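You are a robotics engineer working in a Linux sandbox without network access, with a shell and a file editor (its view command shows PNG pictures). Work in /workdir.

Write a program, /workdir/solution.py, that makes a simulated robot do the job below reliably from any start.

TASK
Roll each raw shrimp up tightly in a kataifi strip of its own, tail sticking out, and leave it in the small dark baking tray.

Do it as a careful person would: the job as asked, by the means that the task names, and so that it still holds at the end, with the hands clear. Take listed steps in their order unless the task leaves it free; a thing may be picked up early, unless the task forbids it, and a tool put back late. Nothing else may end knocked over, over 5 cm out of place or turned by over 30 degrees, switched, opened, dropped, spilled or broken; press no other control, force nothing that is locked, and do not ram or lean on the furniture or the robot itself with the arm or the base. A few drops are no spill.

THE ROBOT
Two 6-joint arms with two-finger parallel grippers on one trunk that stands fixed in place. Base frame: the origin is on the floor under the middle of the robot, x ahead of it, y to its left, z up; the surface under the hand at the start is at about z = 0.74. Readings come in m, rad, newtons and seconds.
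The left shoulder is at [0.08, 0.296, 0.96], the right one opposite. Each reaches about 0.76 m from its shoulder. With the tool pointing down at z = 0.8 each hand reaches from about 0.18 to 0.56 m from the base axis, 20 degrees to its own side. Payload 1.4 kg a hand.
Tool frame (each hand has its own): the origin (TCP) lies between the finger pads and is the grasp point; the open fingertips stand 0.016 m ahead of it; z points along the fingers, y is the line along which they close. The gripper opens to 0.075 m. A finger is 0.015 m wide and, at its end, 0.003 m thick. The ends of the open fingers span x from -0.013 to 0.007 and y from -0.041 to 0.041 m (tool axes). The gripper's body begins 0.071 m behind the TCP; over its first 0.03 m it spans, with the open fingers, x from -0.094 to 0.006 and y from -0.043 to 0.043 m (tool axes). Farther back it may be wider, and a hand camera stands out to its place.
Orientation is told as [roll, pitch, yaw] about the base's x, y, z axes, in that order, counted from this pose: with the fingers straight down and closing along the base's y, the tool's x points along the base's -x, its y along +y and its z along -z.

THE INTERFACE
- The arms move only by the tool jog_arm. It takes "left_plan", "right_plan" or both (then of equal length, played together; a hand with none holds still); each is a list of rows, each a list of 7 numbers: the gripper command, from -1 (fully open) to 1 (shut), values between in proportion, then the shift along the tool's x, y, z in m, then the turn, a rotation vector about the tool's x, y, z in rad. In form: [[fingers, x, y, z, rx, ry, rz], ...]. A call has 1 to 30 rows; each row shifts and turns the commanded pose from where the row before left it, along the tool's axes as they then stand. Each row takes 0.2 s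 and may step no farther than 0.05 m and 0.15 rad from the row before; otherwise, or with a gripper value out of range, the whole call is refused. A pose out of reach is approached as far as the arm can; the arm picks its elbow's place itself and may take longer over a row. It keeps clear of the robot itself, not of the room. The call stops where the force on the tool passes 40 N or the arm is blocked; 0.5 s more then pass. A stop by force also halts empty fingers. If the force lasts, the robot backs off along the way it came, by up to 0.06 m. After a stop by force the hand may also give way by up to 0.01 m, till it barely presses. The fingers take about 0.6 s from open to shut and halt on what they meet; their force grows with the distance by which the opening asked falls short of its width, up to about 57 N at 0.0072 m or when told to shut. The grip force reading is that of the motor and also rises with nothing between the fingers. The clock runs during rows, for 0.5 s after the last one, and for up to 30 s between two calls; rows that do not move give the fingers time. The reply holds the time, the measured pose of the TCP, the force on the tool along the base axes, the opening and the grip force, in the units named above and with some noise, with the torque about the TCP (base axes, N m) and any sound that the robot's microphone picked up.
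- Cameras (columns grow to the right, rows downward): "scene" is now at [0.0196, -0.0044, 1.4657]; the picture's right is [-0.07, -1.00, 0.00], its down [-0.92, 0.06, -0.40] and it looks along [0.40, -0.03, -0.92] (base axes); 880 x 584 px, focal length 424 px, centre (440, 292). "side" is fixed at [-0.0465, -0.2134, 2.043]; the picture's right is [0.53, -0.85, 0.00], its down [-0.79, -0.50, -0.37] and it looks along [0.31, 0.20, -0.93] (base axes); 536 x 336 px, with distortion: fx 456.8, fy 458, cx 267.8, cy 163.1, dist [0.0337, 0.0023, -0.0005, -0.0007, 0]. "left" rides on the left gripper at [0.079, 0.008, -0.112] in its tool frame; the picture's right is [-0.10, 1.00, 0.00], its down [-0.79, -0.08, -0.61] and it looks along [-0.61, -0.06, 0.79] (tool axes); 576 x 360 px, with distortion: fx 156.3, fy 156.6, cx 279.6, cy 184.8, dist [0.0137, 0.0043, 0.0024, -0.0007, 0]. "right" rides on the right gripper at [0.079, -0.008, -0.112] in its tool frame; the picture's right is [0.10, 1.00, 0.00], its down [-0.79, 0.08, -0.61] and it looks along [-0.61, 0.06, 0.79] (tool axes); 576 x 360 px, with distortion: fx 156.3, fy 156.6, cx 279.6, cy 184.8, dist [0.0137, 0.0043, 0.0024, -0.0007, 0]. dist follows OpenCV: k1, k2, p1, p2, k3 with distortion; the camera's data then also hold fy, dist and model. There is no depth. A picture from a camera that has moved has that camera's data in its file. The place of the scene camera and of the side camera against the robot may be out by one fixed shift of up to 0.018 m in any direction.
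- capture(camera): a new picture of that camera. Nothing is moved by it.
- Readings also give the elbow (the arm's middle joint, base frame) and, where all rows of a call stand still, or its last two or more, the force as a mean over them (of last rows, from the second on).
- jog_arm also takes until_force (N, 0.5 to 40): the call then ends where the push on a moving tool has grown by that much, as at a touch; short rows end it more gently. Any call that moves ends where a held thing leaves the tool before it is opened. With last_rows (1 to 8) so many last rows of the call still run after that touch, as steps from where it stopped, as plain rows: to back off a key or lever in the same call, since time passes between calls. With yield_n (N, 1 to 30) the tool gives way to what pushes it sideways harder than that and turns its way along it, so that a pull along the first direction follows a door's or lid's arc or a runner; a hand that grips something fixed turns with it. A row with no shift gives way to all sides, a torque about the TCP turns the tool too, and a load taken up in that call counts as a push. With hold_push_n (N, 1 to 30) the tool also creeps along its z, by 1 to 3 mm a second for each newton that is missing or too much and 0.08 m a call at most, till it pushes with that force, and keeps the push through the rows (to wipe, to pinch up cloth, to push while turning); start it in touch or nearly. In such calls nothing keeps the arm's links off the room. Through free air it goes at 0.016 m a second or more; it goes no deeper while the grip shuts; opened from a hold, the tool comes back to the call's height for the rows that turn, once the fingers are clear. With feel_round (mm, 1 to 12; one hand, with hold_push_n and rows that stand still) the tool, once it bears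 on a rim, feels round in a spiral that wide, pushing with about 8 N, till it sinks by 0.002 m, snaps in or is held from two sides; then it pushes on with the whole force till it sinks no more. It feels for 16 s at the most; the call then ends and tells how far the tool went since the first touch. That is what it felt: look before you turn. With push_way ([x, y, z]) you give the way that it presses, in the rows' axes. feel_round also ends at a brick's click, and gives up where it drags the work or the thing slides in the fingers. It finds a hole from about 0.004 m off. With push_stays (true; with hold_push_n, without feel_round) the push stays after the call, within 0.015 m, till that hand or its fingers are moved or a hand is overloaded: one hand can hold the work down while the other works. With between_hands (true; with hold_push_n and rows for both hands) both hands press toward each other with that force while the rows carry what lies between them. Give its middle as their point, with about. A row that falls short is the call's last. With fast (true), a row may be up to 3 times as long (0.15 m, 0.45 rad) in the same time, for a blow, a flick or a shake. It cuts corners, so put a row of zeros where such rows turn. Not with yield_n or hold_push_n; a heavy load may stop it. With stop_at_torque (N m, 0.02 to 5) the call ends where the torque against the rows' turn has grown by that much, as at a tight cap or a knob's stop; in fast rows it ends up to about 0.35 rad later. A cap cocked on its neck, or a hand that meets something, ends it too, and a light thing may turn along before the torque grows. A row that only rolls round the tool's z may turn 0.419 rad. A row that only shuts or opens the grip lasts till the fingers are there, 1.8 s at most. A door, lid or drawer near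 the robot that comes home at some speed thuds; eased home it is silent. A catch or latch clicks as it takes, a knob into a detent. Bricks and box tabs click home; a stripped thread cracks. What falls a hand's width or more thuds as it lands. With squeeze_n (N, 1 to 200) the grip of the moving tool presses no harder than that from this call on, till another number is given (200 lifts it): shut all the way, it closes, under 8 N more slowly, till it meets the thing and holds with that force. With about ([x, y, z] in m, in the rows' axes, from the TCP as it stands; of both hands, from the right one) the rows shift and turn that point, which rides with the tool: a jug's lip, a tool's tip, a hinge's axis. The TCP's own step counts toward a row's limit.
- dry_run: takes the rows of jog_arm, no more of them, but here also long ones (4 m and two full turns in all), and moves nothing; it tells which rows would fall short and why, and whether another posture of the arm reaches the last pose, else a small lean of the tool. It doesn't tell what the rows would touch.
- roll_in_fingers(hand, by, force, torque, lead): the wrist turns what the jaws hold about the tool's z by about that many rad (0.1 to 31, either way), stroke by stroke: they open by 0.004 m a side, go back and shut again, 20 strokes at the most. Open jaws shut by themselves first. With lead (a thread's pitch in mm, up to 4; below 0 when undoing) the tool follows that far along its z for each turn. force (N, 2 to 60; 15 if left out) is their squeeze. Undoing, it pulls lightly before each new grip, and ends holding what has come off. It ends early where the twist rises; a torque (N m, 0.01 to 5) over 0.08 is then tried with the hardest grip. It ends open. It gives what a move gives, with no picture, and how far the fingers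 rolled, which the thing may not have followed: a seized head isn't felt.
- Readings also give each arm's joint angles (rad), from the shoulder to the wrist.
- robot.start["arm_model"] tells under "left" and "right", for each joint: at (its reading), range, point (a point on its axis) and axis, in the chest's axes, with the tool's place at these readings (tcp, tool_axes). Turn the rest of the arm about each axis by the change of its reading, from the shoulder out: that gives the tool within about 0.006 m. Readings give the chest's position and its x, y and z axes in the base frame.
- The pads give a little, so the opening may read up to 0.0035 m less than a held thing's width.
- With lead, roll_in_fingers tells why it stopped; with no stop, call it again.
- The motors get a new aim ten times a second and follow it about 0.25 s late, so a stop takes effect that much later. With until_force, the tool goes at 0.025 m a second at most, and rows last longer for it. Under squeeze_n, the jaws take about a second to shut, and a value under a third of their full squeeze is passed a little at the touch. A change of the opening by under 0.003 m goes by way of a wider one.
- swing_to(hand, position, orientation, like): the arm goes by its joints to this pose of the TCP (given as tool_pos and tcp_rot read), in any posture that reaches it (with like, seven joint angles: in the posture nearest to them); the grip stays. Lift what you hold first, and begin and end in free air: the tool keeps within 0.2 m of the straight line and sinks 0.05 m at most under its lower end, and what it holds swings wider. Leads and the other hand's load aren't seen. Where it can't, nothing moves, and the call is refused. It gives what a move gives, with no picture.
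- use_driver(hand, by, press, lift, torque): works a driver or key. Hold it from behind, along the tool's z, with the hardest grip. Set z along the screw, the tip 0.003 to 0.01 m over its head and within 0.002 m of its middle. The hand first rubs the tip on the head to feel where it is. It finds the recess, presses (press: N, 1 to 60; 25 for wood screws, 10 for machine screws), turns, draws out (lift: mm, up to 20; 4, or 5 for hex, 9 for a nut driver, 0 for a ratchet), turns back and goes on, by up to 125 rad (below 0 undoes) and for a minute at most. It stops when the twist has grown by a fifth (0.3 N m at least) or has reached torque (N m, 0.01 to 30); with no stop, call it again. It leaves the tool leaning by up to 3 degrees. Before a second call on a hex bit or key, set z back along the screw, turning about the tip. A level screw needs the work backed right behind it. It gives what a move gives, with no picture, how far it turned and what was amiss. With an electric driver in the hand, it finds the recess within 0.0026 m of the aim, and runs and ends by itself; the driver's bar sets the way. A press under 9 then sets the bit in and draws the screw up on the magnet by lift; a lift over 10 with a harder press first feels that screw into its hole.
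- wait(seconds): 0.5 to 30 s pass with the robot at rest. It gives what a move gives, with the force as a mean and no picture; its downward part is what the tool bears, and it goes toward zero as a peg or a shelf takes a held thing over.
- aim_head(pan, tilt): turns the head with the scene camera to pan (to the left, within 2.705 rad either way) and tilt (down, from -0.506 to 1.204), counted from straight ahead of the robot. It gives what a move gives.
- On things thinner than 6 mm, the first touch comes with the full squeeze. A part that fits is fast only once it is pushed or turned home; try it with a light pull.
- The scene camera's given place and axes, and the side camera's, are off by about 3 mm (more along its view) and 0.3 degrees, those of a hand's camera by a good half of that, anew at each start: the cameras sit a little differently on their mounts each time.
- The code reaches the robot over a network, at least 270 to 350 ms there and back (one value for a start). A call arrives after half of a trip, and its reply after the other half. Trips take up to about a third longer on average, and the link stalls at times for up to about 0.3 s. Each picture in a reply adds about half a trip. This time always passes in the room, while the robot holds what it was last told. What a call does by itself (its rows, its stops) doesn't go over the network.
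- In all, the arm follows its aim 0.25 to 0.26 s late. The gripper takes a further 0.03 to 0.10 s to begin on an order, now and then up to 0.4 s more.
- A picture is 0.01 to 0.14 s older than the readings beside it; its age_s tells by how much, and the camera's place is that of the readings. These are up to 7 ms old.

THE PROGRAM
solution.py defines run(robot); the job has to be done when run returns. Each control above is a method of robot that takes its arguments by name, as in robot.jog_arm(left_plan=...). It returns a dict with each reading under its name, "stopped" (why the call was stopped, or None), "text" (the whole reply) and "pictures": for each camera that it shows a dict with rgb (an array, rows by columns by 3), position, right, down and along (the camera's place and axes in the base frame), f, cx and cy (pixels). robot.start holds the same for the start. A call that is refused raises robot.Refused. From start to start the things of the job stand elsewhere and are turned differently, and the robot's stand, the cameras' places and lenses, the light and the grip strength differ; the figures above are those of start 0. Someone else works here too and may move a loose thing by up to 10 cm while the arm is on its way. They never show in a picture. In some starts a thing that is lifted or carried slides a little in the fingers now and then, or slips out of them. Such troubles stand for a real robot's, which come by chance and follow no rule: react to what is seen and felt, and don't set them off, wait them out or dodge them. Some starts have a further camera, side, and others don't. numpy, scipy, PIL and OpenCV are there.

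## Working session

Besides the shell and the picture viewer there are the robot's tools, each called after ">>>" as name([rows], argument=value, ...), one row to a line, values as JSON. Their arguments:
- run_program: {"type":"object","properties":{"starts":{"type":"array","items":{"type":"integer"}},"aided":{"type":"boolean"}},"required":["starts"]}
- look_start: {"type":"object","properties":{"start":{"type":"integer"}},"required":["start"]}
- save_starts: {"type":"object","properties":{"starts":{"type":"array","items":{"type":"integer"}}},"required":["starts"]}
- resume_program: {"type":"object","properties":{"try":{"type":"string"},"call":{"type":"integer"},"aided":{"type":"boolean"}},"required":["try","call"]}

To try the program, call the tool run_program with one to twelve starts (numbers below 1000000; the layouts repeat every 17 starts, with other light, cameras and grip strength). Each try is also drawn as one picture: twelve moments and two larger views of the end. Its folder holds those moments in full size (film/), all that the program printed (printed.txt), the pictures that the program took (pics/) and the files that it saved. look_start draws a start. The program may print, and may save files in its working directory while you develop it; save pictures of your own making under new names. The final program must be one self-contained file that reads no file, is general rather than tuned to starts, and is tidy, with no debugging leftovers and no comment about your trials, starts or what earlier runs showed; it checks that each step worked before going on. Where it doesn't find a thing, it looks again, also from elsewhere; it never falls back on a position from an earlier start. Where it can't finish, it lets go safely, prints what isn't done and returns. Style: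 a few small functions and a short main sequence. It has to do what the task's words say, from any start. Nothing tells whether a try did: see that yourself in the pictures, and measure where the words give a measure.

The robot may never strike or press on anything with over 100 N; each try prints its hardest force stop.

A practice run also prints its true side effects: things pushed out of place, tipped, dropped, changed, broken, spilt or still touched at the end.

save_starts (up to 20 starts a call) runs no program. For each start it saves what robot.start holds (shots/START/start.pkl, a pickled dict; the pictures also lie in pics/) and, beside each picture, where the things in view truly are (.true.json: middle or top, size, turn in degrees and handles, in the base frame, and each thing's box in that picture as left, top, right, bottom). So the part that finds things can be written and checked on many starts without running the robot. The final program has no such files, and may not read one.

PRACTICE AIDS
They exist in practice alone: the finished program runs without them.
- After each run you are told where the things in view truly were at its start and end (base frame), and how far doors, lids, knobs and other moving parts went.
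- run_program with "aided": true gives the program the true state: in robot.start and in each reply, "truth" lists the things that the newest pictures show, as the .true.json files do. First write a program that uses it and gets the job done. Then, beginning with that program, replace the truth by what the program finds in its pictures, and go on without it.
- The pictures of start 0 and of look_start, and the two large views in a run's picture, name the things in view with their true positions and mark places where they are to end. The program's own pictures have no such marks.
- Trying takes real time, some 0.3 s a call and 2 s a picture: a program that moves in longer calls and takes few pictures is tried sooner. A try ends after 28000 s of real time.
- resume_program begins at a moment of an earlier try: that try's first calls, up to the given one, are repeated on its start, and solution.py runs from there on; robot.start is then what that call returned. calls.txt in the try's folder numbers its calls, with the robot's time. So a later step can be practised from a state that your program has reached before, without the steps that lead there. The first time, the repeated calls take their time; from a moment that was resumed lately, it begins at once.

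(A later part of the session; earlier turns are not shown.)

View /workdir/start0/pics/000_scene.png

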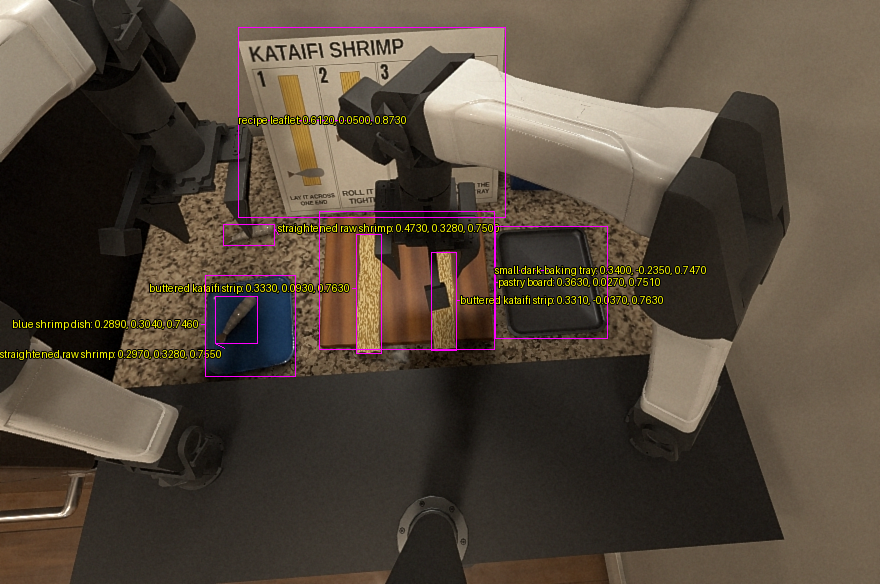

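View /workdir/runs/031_start12/film.png

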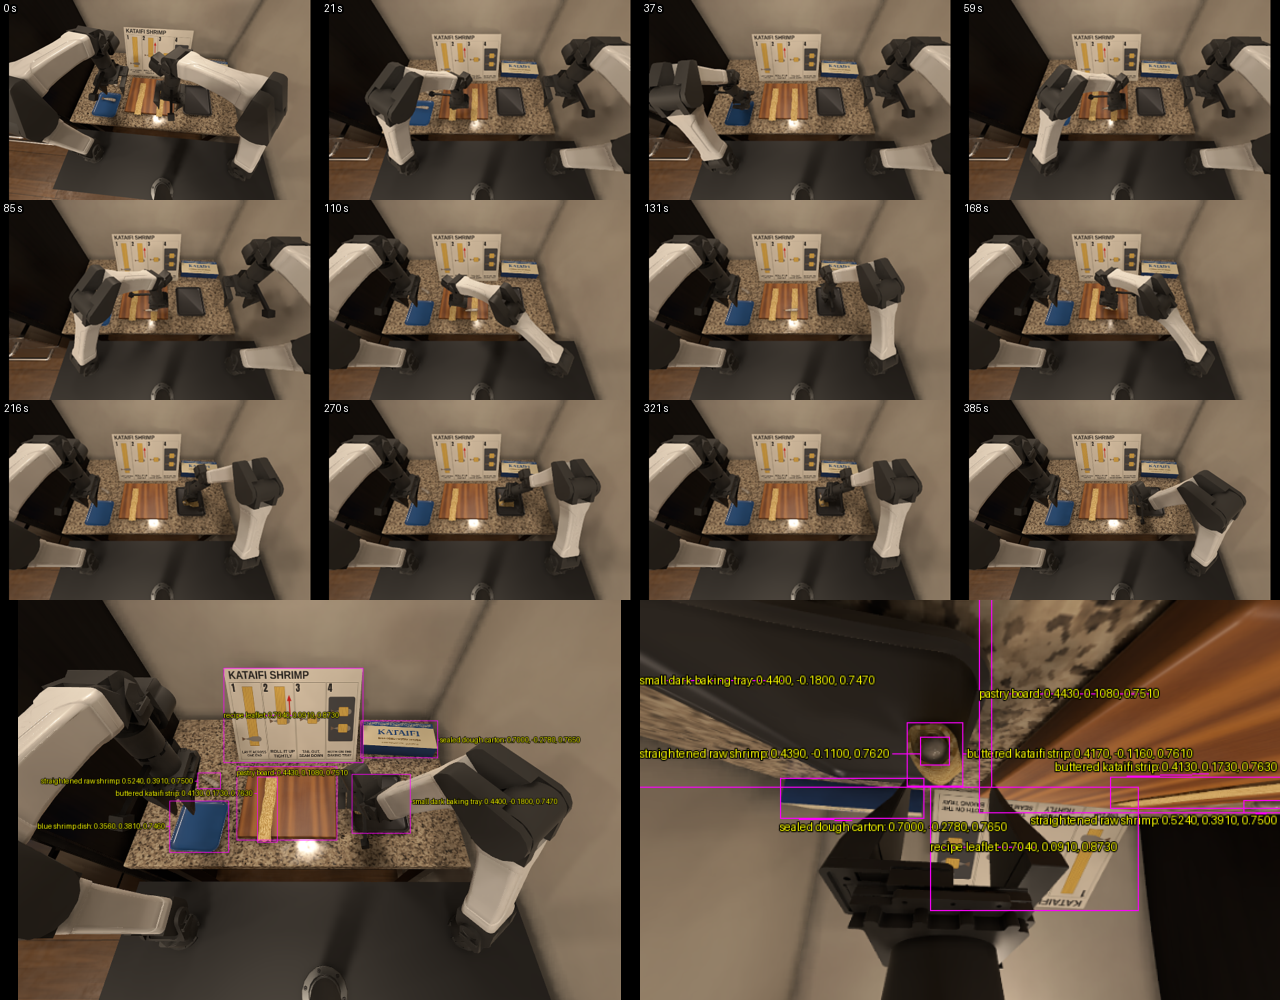

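```bash
cd /workdir; for n in 6 32 24 46 23 40 41; do echo == $n; cut -c1-150 runs/031_start$n/log.txt; done
```

```text
== 6
cal left [176, 110, 157, 163] [-0.4  0.2  0.5  2.1  1.1  1.7] [ 1.4 -1.   2. ] touch 3.3 F 11
laid w34 tip64,46 F-1 s199,175,-7 y-14 t0 a92 r199 o-175 L31,-175,1
adjusted 2 w34 tip67,45 F-3 s199,175,-7 y-14 t0 a92 r199 o-175 L31,-175,1
cal right [173, 92, 146, 152] [-0.4 -0.2  0.  -1.6  0.9 -0.9] [-1.8  2.5 -0.6] touch 1.9 F 13
tray z -0.5 t0 -15 roll 1.0 stroked True
1 raised t214 w27.4 e [-2.1  2.5 -2.3] F [-1 -1 -4]  ends [ 7 -5  1] [231   0   1]
STOP right stopped in row 5 (right hand): the force on the tool passed its limit at 51 N (the readings are from after the stop); the commanded pose is
STOP right stopped in row 4 (right hand): the force on the tool passed its limit at 59 N (the readings are from after the stop); the commanded pose is
folded w12 tip200,-3 F14 s199,175,-7 y-14 t0 a181 r20 o-234 L31,-176,1
STOP right stopped in row 11 (right hand): the force on the tool passed its limit at 58 N (the readings are from after the stop); the commanded pose i
snug w4 tip189,-1 F3 s199,175,-7 y-14 t0 a165 r22 o-231 L32,-176,1
STOP right stopped in row 4 (right hand): the force on the tool passed its limit at 50 N (the readings are from after the stop); the commanded pose is
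rest w17 tip262,48 F-2 s199,175,-7 y-14 t0 a164 r22 o-234 L28,-176,1
STOP right stopped in row 13 (right hand): the force on the tool passed its limit at 50 N (the readings are from after the stop); the commanded pose i
STOP right stopped in row 6 (right hand): the force on the tool passed its limit at 45 N (the readings are from after the stop); the commanded pose is
STOP right stopped in row 27 (right hand): the force on the tool passed its limit at 41 N (the readings are from after the stop); the commanded pose i
STOP right stopped in row 6 (right hand): the force on the tool passed its limit at 52 N (the readings are from after the stop); the commanded pose is
pinched w0 tip194,3 F11 s199,175,-7 y-14 t0 a165 r22 o-234 L28,-177,1
STOP right stopped in row 7 (right hand): the force on the tool passed its limit at 54 N (the readings are from after the stop); the commanded pose is
STOP right stopped in row 20 (right hand): the force on the tool passed its limit at 40 N (the readings are from after the stop); the commanded pose i
over tray w0 tip40,21 F5 s-423,31,12 y77 t0 a267 r361 o9 L305,49,20 [-438.   31.    3.]
STOP right stopped in row 4 (right hand): the arm was blocked (forearm on something outside); the commanded pose is now the measured one []
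STOP right stopped in row 7 (right hand): the arm was blocked (forearm on something outside); the commanded pose is now the measured one []
left w6 tip-257,51 F2 s-423,-0,12 y77 t0 a267 r361 o9 L305,49,20
STOP right stopped in row 7 (right hand): the arm was blocked (forearm on something outside); the commanded pose is now the measured one []
STOP right stopped in row 11 (right hand): the arm was blocked (forearm on something outside); the commanded pose is now the measured one []
STOP right None ['right hand out of reach, approached as far as the arm can: row 1 (row 1: joint 4 at its end (1 is at the shoulder); short by 0.019 m
empty  w0 tip-223,63 F-1 s-423,-0,12 y77 t0 a267 r361 o9 L305,49,20
STOP right None ['right hand out of reach, approached as far as the arm can: row 1 (row 1: joint 4 at its end (1 is at the shoulder); short by 0.013 m
STOP right None ['right hand out of reach, approached as far as the arm can: row 1 (row 1: joint 4 at its end (1 is at the shoulder); short by 0.012 m
STOP right None ['right hand out of reach, approached as far as the arm can: row 1 (row 1: joint 4 at its end (1 is at the shoulder); short by 0.012 m
empty  w0 tip-223,64 F-2 s-423,-0,12 y77 t0 a267 r361 o9 L305,49,20
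STOP right None ['right hand out of reach, approached as far as the arm can: row 1 (row 1: joint 4 at its end (1 is at the shoulder); short by 0.013 m
STOP right None ['right hand out of reach, approached as far as the arm can: row 1 (row 1: joint 4 at its end (1 is at the shoulder); short by 0.012 m
STOP right None ['right hand out of reach, approached as far as the arm can: row 1 (row 1: joint 4 at its end (1 is at the shoulder); short by 0.012 m
empty  w0 tip-223,64 F-1 s-423,-0,12 y77 t0 a267 r361 o9 L305,49,20
STOP right None ['right hand out of reach, approached as far as the arm can: row 1 (row 1: joint 4 at its end (1 is at the shoulder); short by 0.013 m
STOP right None ['right hand out of reach, approached as far as the arm can: row 1 (row 1: joint 4 at its end (1 is at the shoulder); short by 0.012 m
STOP right None ['right hand out of reach, approached as far as the arm can: row 1 (row 1: joint 4 at its end (1 is at the shoulder); short by 0.012 m
empty  w0 tip-223,64 F-2 s-423,-0,12 y77 t0 a267 r361 o9 L305,49,20
STOP right None ['right hand out of reach, approached as far as the arm can: row 1 (row 1: joint 4 at its end (1 is at the shoulder); short by 0.013 m
STOP right None ['right hand out of reach, approached as far as the arm can: row 1 (row 1: joint 4 at its end (1 is at the shoulder); short by 0.012 m
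STOP right None ['right hand out of reach, approached as far as the arm can: row 1 (row 1: joint 4 at its end (1 is at the shoulder); short by 0.012 m
empty  w0 tip-223,64 F-2 s-423,-0,12 y77 t0 a267 r361 o9 L305,49,20
STOP right None ['right hand out of reach, approached as far as the arm can: row 1 (row 1: joint 4 at its end (1 is at the shoulder); short by 0.013 m
STOP right None ['right hand out of reach, approached as far as the arm can: row 1 (row 1: joint 4 at its end (1 is at the shoulder); short by 0.012 m
STOP right None ['right hand out of reach, approached as far as the arm can: row 1 (row 1: joint 4 at its end (1 is at the shoulder); short by 0.012 m
empty  w0 tip-223,64 F-2 s-423,-0,12 y77 t0 a267 r361 o9 L305,49,20
STOP right None ['right hand out of reach, approached as far as the arm can: row 1 (row 1: joint 4 at its end (1 is at the shoulder); short by 0.013 m
STOP right None ['right hand out of reach, approached as far as the arm can: row 1 (row 1: joint 4 at its end (1 is at the shoulder); short by 0.012 m
STOP right None ['right hand out of reach, approached as far as the arm can: row 1 (row 1: joint 4 at its end (1 is at the shoulder); short by 0.012 m
empty  w0 tip-223,64 F-1 s-423,-0,12 y77 t0 a267 r361 o9 L305,49,20
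STOP right None ['right hand out of reach, approached as far as the arm can: row 1 (row 1: joint 4 at its end (1 is at the shoulder); short by 0.014 m
STOP right None ['right hand out of reach, approached as far as the arm can: row 1 (row 1: joint 4 at its end (1 is at the shoulder); short by 0.012 m
STOP right None ['right hand out of reach, approached as far as the arm can: row 1 (row 1: joint 4 at its end (1 is at the shoulder); short by 0.012 m
empty  w0 tip-223,64 F-2 s-423,-0,12 y77 t0 a267 r361 o9 L305,49,20
STOP right None ['right hand out of reach, approached as far as the arm can: row 1 (row 1: joint 4 at its end (1 is at the shoulder); short by 0.013 m
STOP right None ['right hand out of reach, approached as far as the arm can: row 1 (row 1: joint 4 at its end (1 is at the shoulder); short by 0.012 m
STOP right None ['right hand out of reach, approached as far as the arm can: row 1 (row 1: joint 4 at its end (1 is at the shoulder); short by 0.012 m
empty  w0 tip-223,65 F-2 s-423,-0,12 y77 t0 a267 r361 o9 L305,49,20
STOP right None ['right hand out of reach, approached as far as the arm can: row 1 (row 1: joint 4 at its end (1 is at the shoulder); short by 0.013 m
STOP right None ['right hand out of reach, approached as far as the arm can: row 1 (row 1: joint 4 at its end (1 is at the shoulder); short by 0.012 m
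STOP right None ['right hand out of reach, approached as far as the arm can: row 1 (row 1: joint 4 at its end (1 is at the shoulder); short by 0.012 m
empty  w0 tip-223,65 F-1 s-423,-0,12 y77 t0 a267 r361 o9 L305,49,20
STOP right None ['right hand out of reach, approached as far as the arm can: row 1 (row 1: joint 4 at its end (1 is at the shoulder); short by 0.013 m
STOP right None ['right hand out of reach, approached as far as the arm can: row 1 (row 1: joint 4 at its end (1 is at the shoulder); short by 0.012 m
STOP right None ['right hand out of reach, approached as far as the arm can: row 1 (row 1: joint 4 at its end (1 is at the shoulder); short by 0.012 m
empty  w0 tip-223,65 F-1 s-423,-0,12 y77 t0 a267 r361 o9 L305,49,20
STOP right None ['right hand out of reach, approached as far as the arm can: row 1 (row 1: joint 4 at its end (1 is at the shoulder); short by 0.013 m
STOP right None ['right hand out of reach, approached as far as the arm can: row 1 (row 1: joint 4 at its end (1 is at the shoulder); short by 0.012 m
STOP right None ['right hand out of reach, approached as far as the arm can: row 1 (row 1: joint 4 at its end (1 is at the shoulder); short by 0.012 m
empty  w0 tip-223,65 F0 s-423,-0,12 y77 t0 a267 r361 o9 L305,49,20
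STOP right None ['right hand out of reach, approached as far as the arm can: row 1 (row 1: joint 4 at its end (1 is at the shoulder); short by 0.014 m
STOP right None ['right hand out of reach, approached as far as the arm can: row 1 (row 1: joint 4 at its end (1 is at the shoulder); short by 0.012 m
STOP right None ['right hand out of reach, approached as far as the arm can: row 1 (row 1: joint 4 at its end (1 is at the shoulder); short by 0.012 m
empty  w0 tip-223,65 F-2 s-423,-0,12 y77 t0 a267 r361 o9 L305,49,20
STOP right None ['right hand out of reach, approached as far as the arm can: row 1 (row 1: joint 4 at its end (1 is at the shoulder); short by 0.013 m
STOP right None ['right hand out of reach, approached as far as the arm can: row 1 (row 1: joint 4 at its end (1 is at the shoulder); short by 0.012 m
STOP right None ['right hand out of reach, approached as far as the arm can: row 1 (row 1: joint 4 at its end (1 is at the shoulder); short by 0.012 m
empty  w0 tip-223,65 F-1 s-423,-0,12 y77 t0 a267 r361 o9 L305,49,20
STOP right None ['right hand out of reach, approached as far as the arm can: row 1 (row 1: joint 4 at its end (1 is at the shoulder); short by 0.014 m
STOP right None ['right hand out of reach, approached as far as the arm can: row 1 (row 1: joint 4 at its end (1 is at the shoulder); short by 0.012 m
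STOP right None ['right hand out of reach, approached as far as the arm can: row 1 (row 1: joint 4 at its end (1 is at the shoulder); short by 0.012 m
empty  w0 tip-223,65 F-1 s-423,-0,12 y77 t0 a267 r361 o9 L305,49,20
STOP right None ['right hand out of reach, approached as far as the arm can: row 1 (row 1: joint 4 at its end (1 is at the shoulder); short by 0.014 m
STOP right None ['right hand out of reach, approached as far as the arm can: row 1 (row 1: joint 4 at its end (1 is at the shoulder); short by 0.011 m
end w16 tip-223,65 F0 s-423,-0,12 y77 t0 a267 r361 o9 L305,49,20
== 32
cal left [174, 109, 150, 155] [-0.3  0.1  0.3  2.9  2.8 -0.2] [-3.7 -0.1  2.4] touch 4.4 F 9
laid w34 tip66,46 F-2 s67,7,13 y0 t1 a78 r69 o-7 L164,-7,1
adjusted 1 w34 tip66,46 F-2 s66,1,13 y0 t0 a78 r68 o-1 L165,-1,1
cal right [188, 111, 134, 142] [-0.8 -0.   0.3  2.9 -3.3  1.5] [ 4.1  3.7 -0.8] touch 3.0 F 11
tray z -3.0 t0 -5 roll 0.3 stroked False
1 raised t141 w23.8 e [ 0.6  1.4 -0.6] F [ 0  0 -4]  shr [66  4 13] y0 t0 ends [ 4  0 15] [231   0   1]
folded w12 tip91,44 F-2 s66,1,13 y1 t1 a236 r31 o-1 L164,-1,1
STOP right stopped in row 17 (right hand): the force on the tool passed its limit at 65 N (the readings are from after the stop); the commanded pose i
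pinched w24 tip70,6 F-2 s74,3,17 y2 t31 a330 r15 o1 L156,-3,1
over tray w26 tip24,27 F0 s27,8,34 y-1 t32 a326 r18 o-1 L142,-10,1 [-1.  8. 12.]
left w32 tip23,38 F-2 s12,7,16 y-3 t1 a293 r18 o-1 L157,-18,14
tip17,21 F2 g24.1 L151,-19,15 | s9,10,16 y2 t26 a300 r19 o1 L152,-20,14
tip19,17 F1 g25.9 L144,-20,12 | s9,13,16 y0 t25 a298 r21 o-1 L150,-23,12
tip19,18 F3 g24.8 L145,-24,9 | s10,15,16 y2 t31 a298 r22 o1 L146,-25,8
tip19,16 F2 g23.8 L139,-27,5 | s10,19,15 y4 t43 a297 r20 o-0 L143,-29,4
tip20,15 F2 g23.8 L134,-31,4 | s12,23,15 y6 t49 a297 r21 o2 L136,-32,4
tip18,14 F1 g22.7 L130,-31,4 | s11,27,15 y4 t48 a297 r20 o4 L133,-35,4
empty  w2 tip14,15 F1 s15,32,16 y7 t54 a298 r21 o5 L129,-40,4
empty  w0 tip14,14 F0 s15,32,16 y11 t54 a301 r21 o5 L129,-40,4
empty  w0 tip15,15 F1 s14,32,16 y9 t50 a300 r21 o5 L129,-40,4
empty  w0 tip13,13 F0 s14,32,16 y9 t51 a301 r20 o5 L129,-41,4
empty  w0 tip13,14 F1 s13,32,16 y9 t51 a300 r21 o5 L129,-41,4
empty  w0 tip13,15 F2 s12,32,15 y11 t50 a296 r20 o6 L129,-41,4
empty  w0 tip13,14 F0 s12,32,16 y11 t50 a300 r21 o6 L129,-41,4
empty  w0 tip12,15 F0 s12,32,16 y11 t49 a301 r21 o6 L129,-41,4
empty  w0 tip12,14 F0 s12,33,15 y11 t50 a296 r20 o5 L129,-42,4
end w70 tip10,38 F-1 s12,32,16 y11 t50 a302 r20 o6 L129,-41,4
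== 24
cal left [194, 105, 149, 138] [-0.   0.3  0.5  3.7  0.8 -1.4] [-1.6  1.3 -0.9] touch 4.8 F 10
laid w34 tip63,45 F-2 s48,1,13 y-1 t0 a75 r46 o-5 L183,-1,1
adjusted 2 w34 tip67,46 F-3 s65,4,11 y-12 t147 a66 r25 o-29 L164,-5,1
cal right [189, 121, 151, 131] [-0.6 -0.1  0.1  0.9 -1.   0.8] [-3.1  5.4  0.1] touch 2.8 F 11
tray z -1.2 t0 -15 roll 0.3 stroked False
1 raised t169 w24.4 e [-0.2  1.3 -0.9] F [ 0  2 -3]  shr [63  1 11] y-13 t146 ends [ 42 -25   1] [228  -1   1]
folded w12 tip84,44 F-3 s60,3,11 y-13 t154 a62 r21 o-29 L168,-5,1
pinched w21 tip67,14 F2 s70,4,14 y-11 t167 a83 r29 o-24 L158,-6,1
over tray w21 tip25,18 F1 s28,4,18 y-4 t168 a47 r19 o27 L157,31,15 [ 2.  4. -1.]
left w27 tip18,31 F-2 s17,7,29 y-5 t127 a339 r20 o24 L161,5,15
empty  w19 tip16,15 F3 s15,-3,13 y-1 t114 a90 r10 o45 L165,15,14
empty  w19 tip17,15 F4 s16,-5,14 y-4 t110 a90 r7 o47 L165,17,15
empty  w0 tip23,20 F12 s27,-8,11 y-6 t53 a84 r21 o63 L152,20,13
empty  w0 tip12,13 F2 s27,-11,11 y-8 t49 a87 r22 o65 L151,23,13
empty  w0 tip11,12 F1 s40,-14,11 y-22 t0 a88 r38 o69 L135,26,13
empty  w0 tip11,13 F-0 s41,-15,11 y-24 t0 a89 r41 o69 L132,26,13
empty  w0 tip11,12 F2 s40,-15,11 y-24 t0 a89 r41 o69 L132,26,13
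empty  w0 tip11,12 F0 s40,-15,11 y-24 t0 a89 r41 o69 L132,26,13
empty  w0 tip10,12 F1 s40,-15,11 y-24 t0 a89 r42 o70 L131,27,13
empty  w0 tip10,12 F0 s40,-15,11 y-24 t0 a89 r43 o70 L131,27,13
empty  w0 tip11,11 F-0 s40,-15,11 y-24 t0 a89 r43 o70 L130,27,13
empty  w0 tip11,13 F0 s42,-15,11 y-29 t0 a89 r45 o70 L128,27,13
empty  w0 tip10,12 F0 s42,-15,11 y-29 t0 a89 r45 o70 L128,27,13
empty  w0 tip10,13 F2 s41,-16,11 y-29 t0 a89 r45 o71 L127,27,13
empty  w0 tip11,11 F-0 s41,-16,11 y-29 t0 a89 r45 o71 L127,27,13
end w70 tip38,40 F-1 s41,-16,11 y-29 t0 a89 r45 o71 L127,27,13
== 46
cal left [183, 109, 151, 155] [-0.6 -0.2  0.1 -2.1  0.   0.8] [-0.7  2.9 -1.4] touch 4.6 F 10
laid w34 tip64,46 F-2 s57,5,13 y8 t48 a76 r58 o-5 L173,-5,1
adjusted 1 w34 tip65,47 F-1 s64,0,13 y-1 t48 a78 r65 o0 L165,0,1
cal right [182, 106, 146, 157] [-0.5  0.   0.4 -1.1 -0.6  1.7] [-3.3  3.1 -0.2] touch 5.6 F 8
tray z -2.6 t0 -5 roll 1.0 stroked False
1 raised t130 w23.8 e [ 0.8  0.3 -0.8] F [ 1  1 -2]  shr [64  3 13] y-1 t48 ends [ 6  1 15] [230   0   1]
folded w12 tip85,43 F-1 s66,0,13 y2 t49 a231 r25 o2 L164,0,1
STOP right stopped in row 17 (right hand): the force on the tool passed its limit at 47 N (the readings are from after the stop); the commanded pose i
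pinched w25 tip67,10 F6 s75,0,15 y2 t82 a231 r18 o3 L154,-0,1
over tray w25 tip29,25 F1 s33,8,29 y0 t75 a223 r21 o3 L148,-13,1 [6. 8. 7.]
left w31 tip27,36 F-2 s10,5,16 y0 t54 a213 r20 o3 L157,-19,18
tip20,15 F1 g25.1 L148,-14,13 | s10,3,16 y2 t79 a264 r22 o4 L149,-14,12
tip20,16 F1 g25.0 L144,-10,7 | s9,1,17 y0 t102 a281 r19 o2 L145,-10,7
tip20,15 F1 g24.0 L132,-6,7 | s8,-2,20 y4 t125 a314 r18 o3 L137,-6,7
tip19,15 F1 g24.5 L123,-3,7 | s21,-2,17 y4 t171 a18 r11 o2 L118,-5,7
tip26,17 F4 g29.4 L98,-6,7 | s13,-1,16 y6 t133 a92 r15 o1 L99,-6,7
tip22,17 F2 g29.9 L87,0,7 | s12,-6,17 y6 t115 a117 r16 o4 L92,0,7
tip23,18 F1 g26.4 L80,3,7 | s12,-8,17 y7 t83 a151 r17 o6 L82,2,7
tip21,15 F2 g25.4 L70,7,7 | s12,-13,20 y6 t54 a188 r15 o8 L71,7,7
tip20,15 F2 g25.2 L58,10,7 | s15,-15,19 y6 t13 a246 r16 o10 L56,8,7
tip24,16 F4 g28.0 L36,9,7 | s10,-19,24 y11 t35 a316 r17 o12 L40,11,7
tip21,16 F2 g27.1 L24,11,7 | s12,-20,26 y4 t62 a349 r17 o11 L27,10,7
tip21,16 F1 g25.6 L10,10,6 | s18,-22,22 y2 t99 a38 r16 o8 L9,8,5
tip19,15 F2 g27.4 L-5,8,5 | s18,-22,20 y7 t126 a75 r16 o7 L-3,6,4
end w70 tip19,41 F2 s18,-22,20 y7 t126 a75 r16 o7 L-3,6,4
== 23
cal left [175, 110, 155, 163] [-0.5  0.3  0.6  2.3  0.7  1.5] [-1.7  0.8  2.3] touch 5.8 F 12
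laid w34 tip65,46 F-1 s64,-0,13 y3 t1 a78 r65 o0 L166,0,1
adjusted 0 w34 tip65,46 F-1 s64,-0,13 y3 t1 a78 r65 o0 L166,0,1
cal right [172, 99, 161, 156] [-0.4 -0.3 -0.  -1.5  1.2 -1.1] [-2.6 -0.7 -1.2] touch 2.4 F 11
tray z -0.4 t0 -15 roll 1.0 stroked False
1 raised t121 w27.9 e [-1.8  1.4 -1.8] F [-1  0 -4]  shr [69  3 13] y3 t1 ends [ 7 -3 -1] [235  -1   1]
folded w12 tip93,40 F-2 s68,0,13 y3 t2 a257 r22 o1 L166,-2,1
pinched w26 tip77,14 F1 s76,1,15 y2 t37 a288 r16 o1 L158,-2,1
over tray w27 tip28,21 F2 s27,1,24 y-6 t37 a294 r19 o0 L142,-0,-2 [-1.  1.  2.]
left w33 tip23,33 F-1 s10,-0,13 y0 t5 a262 r19 o1 L160,-3,11
tip19,18 F7 g25.9 L147,-5,8 | s10,2,15 y0 t36 a307 r18 o4 L149,-5,8
tip18,17 F7 g25.2 L137,-4,1 | s17,3,16 y-6 t74 a1 r13 o3 L134,-5,1
tip18,16 F1 g26.5 L121,-5,1 | s19,3,14 y0 t107 a63 r11 o3 L121,-4,1
tip19,17 F1 g29.0 L106,-7,1 | s20,4,14 y-3 t141 a102 r12 o5 L108,-5,1
tip20,17 F2 g27.9 L95,-1,1 | s18,2,13 y2 t169 a163 r12 o4 L94,-1,1
tip20,17 F1 g28.7 L79,-0,1 | s17,1,13 y0 t134 a205 r12 o4 L80,-0,1
tip21,17 F2 g29.4 L65,7,1 | s18,-7,14 y2 t89 a253 r10 o9 L65,7,1
tip21,16 F0 g31.9 L51,3,1 | s16,-5,17 y0 t57 a293 r9 o9 L53,3,1
tip23,20 F1 g28.2 L38,1,1 | s13,-5,20 y0 t21 a338 r10 o9 L40,1,1
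tip20,17 F1 g28.5 L16,4,1 | s20,-5,18 y0 t23 a55 r10 o10 L16,3,1
tip21,17 F2 g33.4 L-8,4,1 | s21,-5,16 y0 t82 a127 r11 o10 L-8,5,1
end w70 tip22,39 F2 s21,-5,16 y0 t82 a127 r11 o10 L-8,5,1
== 40
cal left [176, 111, 147, 160] [-0.4  0.2  0.4  2.7  0.6  1.6] [ 3.1 -6.4  0.7] touch 2.0 F 9
laid w34 tip66,45 F-1 s74,2,13 y-2 t1 a79 r76 o-2 L157,-2,1
adjusted 1 w35 tip66,46 F-3 s67,0,13 y0 t1 a78 r70 o-0 L163,-0,1
cal right [174, 98, 151, 158] [-0.5 -0.2  0.1 -2.5  1.2 -1.2] [-3.6 -4.2 -0.9] touch 4.2 F 14
tray z -0.4 t0 -5 roll 0.3 stroked False
1 raised t132 w27.4 e [-1.6  2.5 -1.7] F [-1  0 -4]  shr [73  4 13] y-1 t1 ends [7 2 9] [236  -1   1]
folded w12 tip100,40 F-1 s75,1,13 y4 t5 a261 r29 o3 L160,-2,1
pinched w25 tip84,15 F1 s87,5,19 y2 t40 a331 r18 o1 L149,-6,1
over tray w26 tip26,21 F0 s21,3,25 y-4 t40 a328 r19 o-0 L146,-6,12 [-7.  3.  4.]
left w32 tip22,34 F-2 s8,3,13 y2 t7 a289 r18 o1 L154,-11,13
tip18,15 F1 g25.3 L145,-11,12 | s8,3,14 y4 t9 a299 r18 o2 L152,-11,11
tip19,15 F2 g25.4 L143,-11,8 | s8,3,14 y4 t1 a301 r19 o2 L149,-10,8
tip18,16 F2 g24.6 L139,-9,1 | s8,3,15 y4 t9 a306 r17 o2 L146,-9,1
tip19,15 F2 g25.0 L132,-6,1 | s5,-0,15 y2 t6 a299 r18 o5 L143,-5,1
tip17,20 F11 g24.3 L139,-5,1 | s7,2,12 y0 t12 a288 r16 o5 L144,-6,1
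tip17,16 F8 g25.4 L137,-6,1 | s10,3,14 y2 t36 a275 r19 o5 L141,-7,1
tip20,16 F5 g25.3 L138,-7,1 | s9,4,13 y2 t43 a273 r20 o5 L142,-8,1
tip20,16 F4 g25.4 L137,-8,1 | s9,6,12 y-3 t57 a274 r21 o4 L142,-10,1
tip20,17 F5 g25.4 L137,-11,1 | s7,9,12 y0 t55 a280 r21 o4 L143,-13,1
tip19,17 F4 g25.4 L136,-13,1 | s7,11,12 y0 t59 a279 r20 o4 L143,-15,1
tip19,17 F5 g24.6 L138,-15,1 | s7,12,12 y0 t58 a279 r19 o5 L143,-15,1
tip18,16 F5 g23.7 L138,-15,1 | s8,14,12 y-4 t57 a276 r18 o4 L142,-17,1
tip18,16 F4 g25.4 L136,-19,1 | s9,17,12 y0 t67 a277 r20 o5 L142,-20,1
tip19,16 F3 g23.0 L136,-20,1 | s13,18,12 y0 t67 a272 r16 o6 L138,-21,1
tip20,15 F2 g25.3 L134,-19,1 | s10,16,12 y-1 t76 a272 r18 o8 L140,-19,1
end w70 tip13,39 F2 s10,16,12 y-1 t76 a272 r18 o8 L140,-19,1
== 41
cal left [198, 106, 150, 144] [-0.1  0.2  0.4  4.   0.8 -1.7] [-2.9 -0.5 -0.5] touch 4.2 F 8
laid w34 tip64,46 F-1 s63,3,13 y1 t0 a77 r64 o-3 L168,-3,1
adjusted 1 w34 tip66,46 F-2 s64,3,13 y0 t0 a78 r65 o-3 L167,-3,1
cal right [189, 112, 152, 155] [-0.7 -0.1  0.1  0.3 -0.7  1. ] [ 0.   2.  -0.1] touch 2.8 F 14
tray z -1.3 t0 -15 roll 0.3 stroked False
1 raised t135 w23.6 e [-2.3  2.9 -2.7] F [-1  1 -2]  shr [76  2 13] y0 t0 ends [14  3 -5] [243  -4   1]
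folded w12 tip106,37 F-2 s76,5,13 y0 t0 a74 r65 o-2 L168,-9,1
STOP right stopped in row 17 (right hand): the force on the tool passed its limit at 48 N (the readings are from after the stop); the commanded pose i
pinched w21 tip72,11 F8 s74,12,14 y-2 t45 a74 r61 o-6 L172,-15,1
over tray w21 tip27,18 F-2 s26,6,22 y3 t42 a89 r204 o-162 L-176,66,20 [1. 6. 3.]
left w27 tip21,32 F-1 s11,6,11 y4 t53 a92 r189 o-168 L-162,60,20
end w70 tip12,40 F-2 s11,6,11 y4 t53 a92 r189 o-168 L-162,60,20
```

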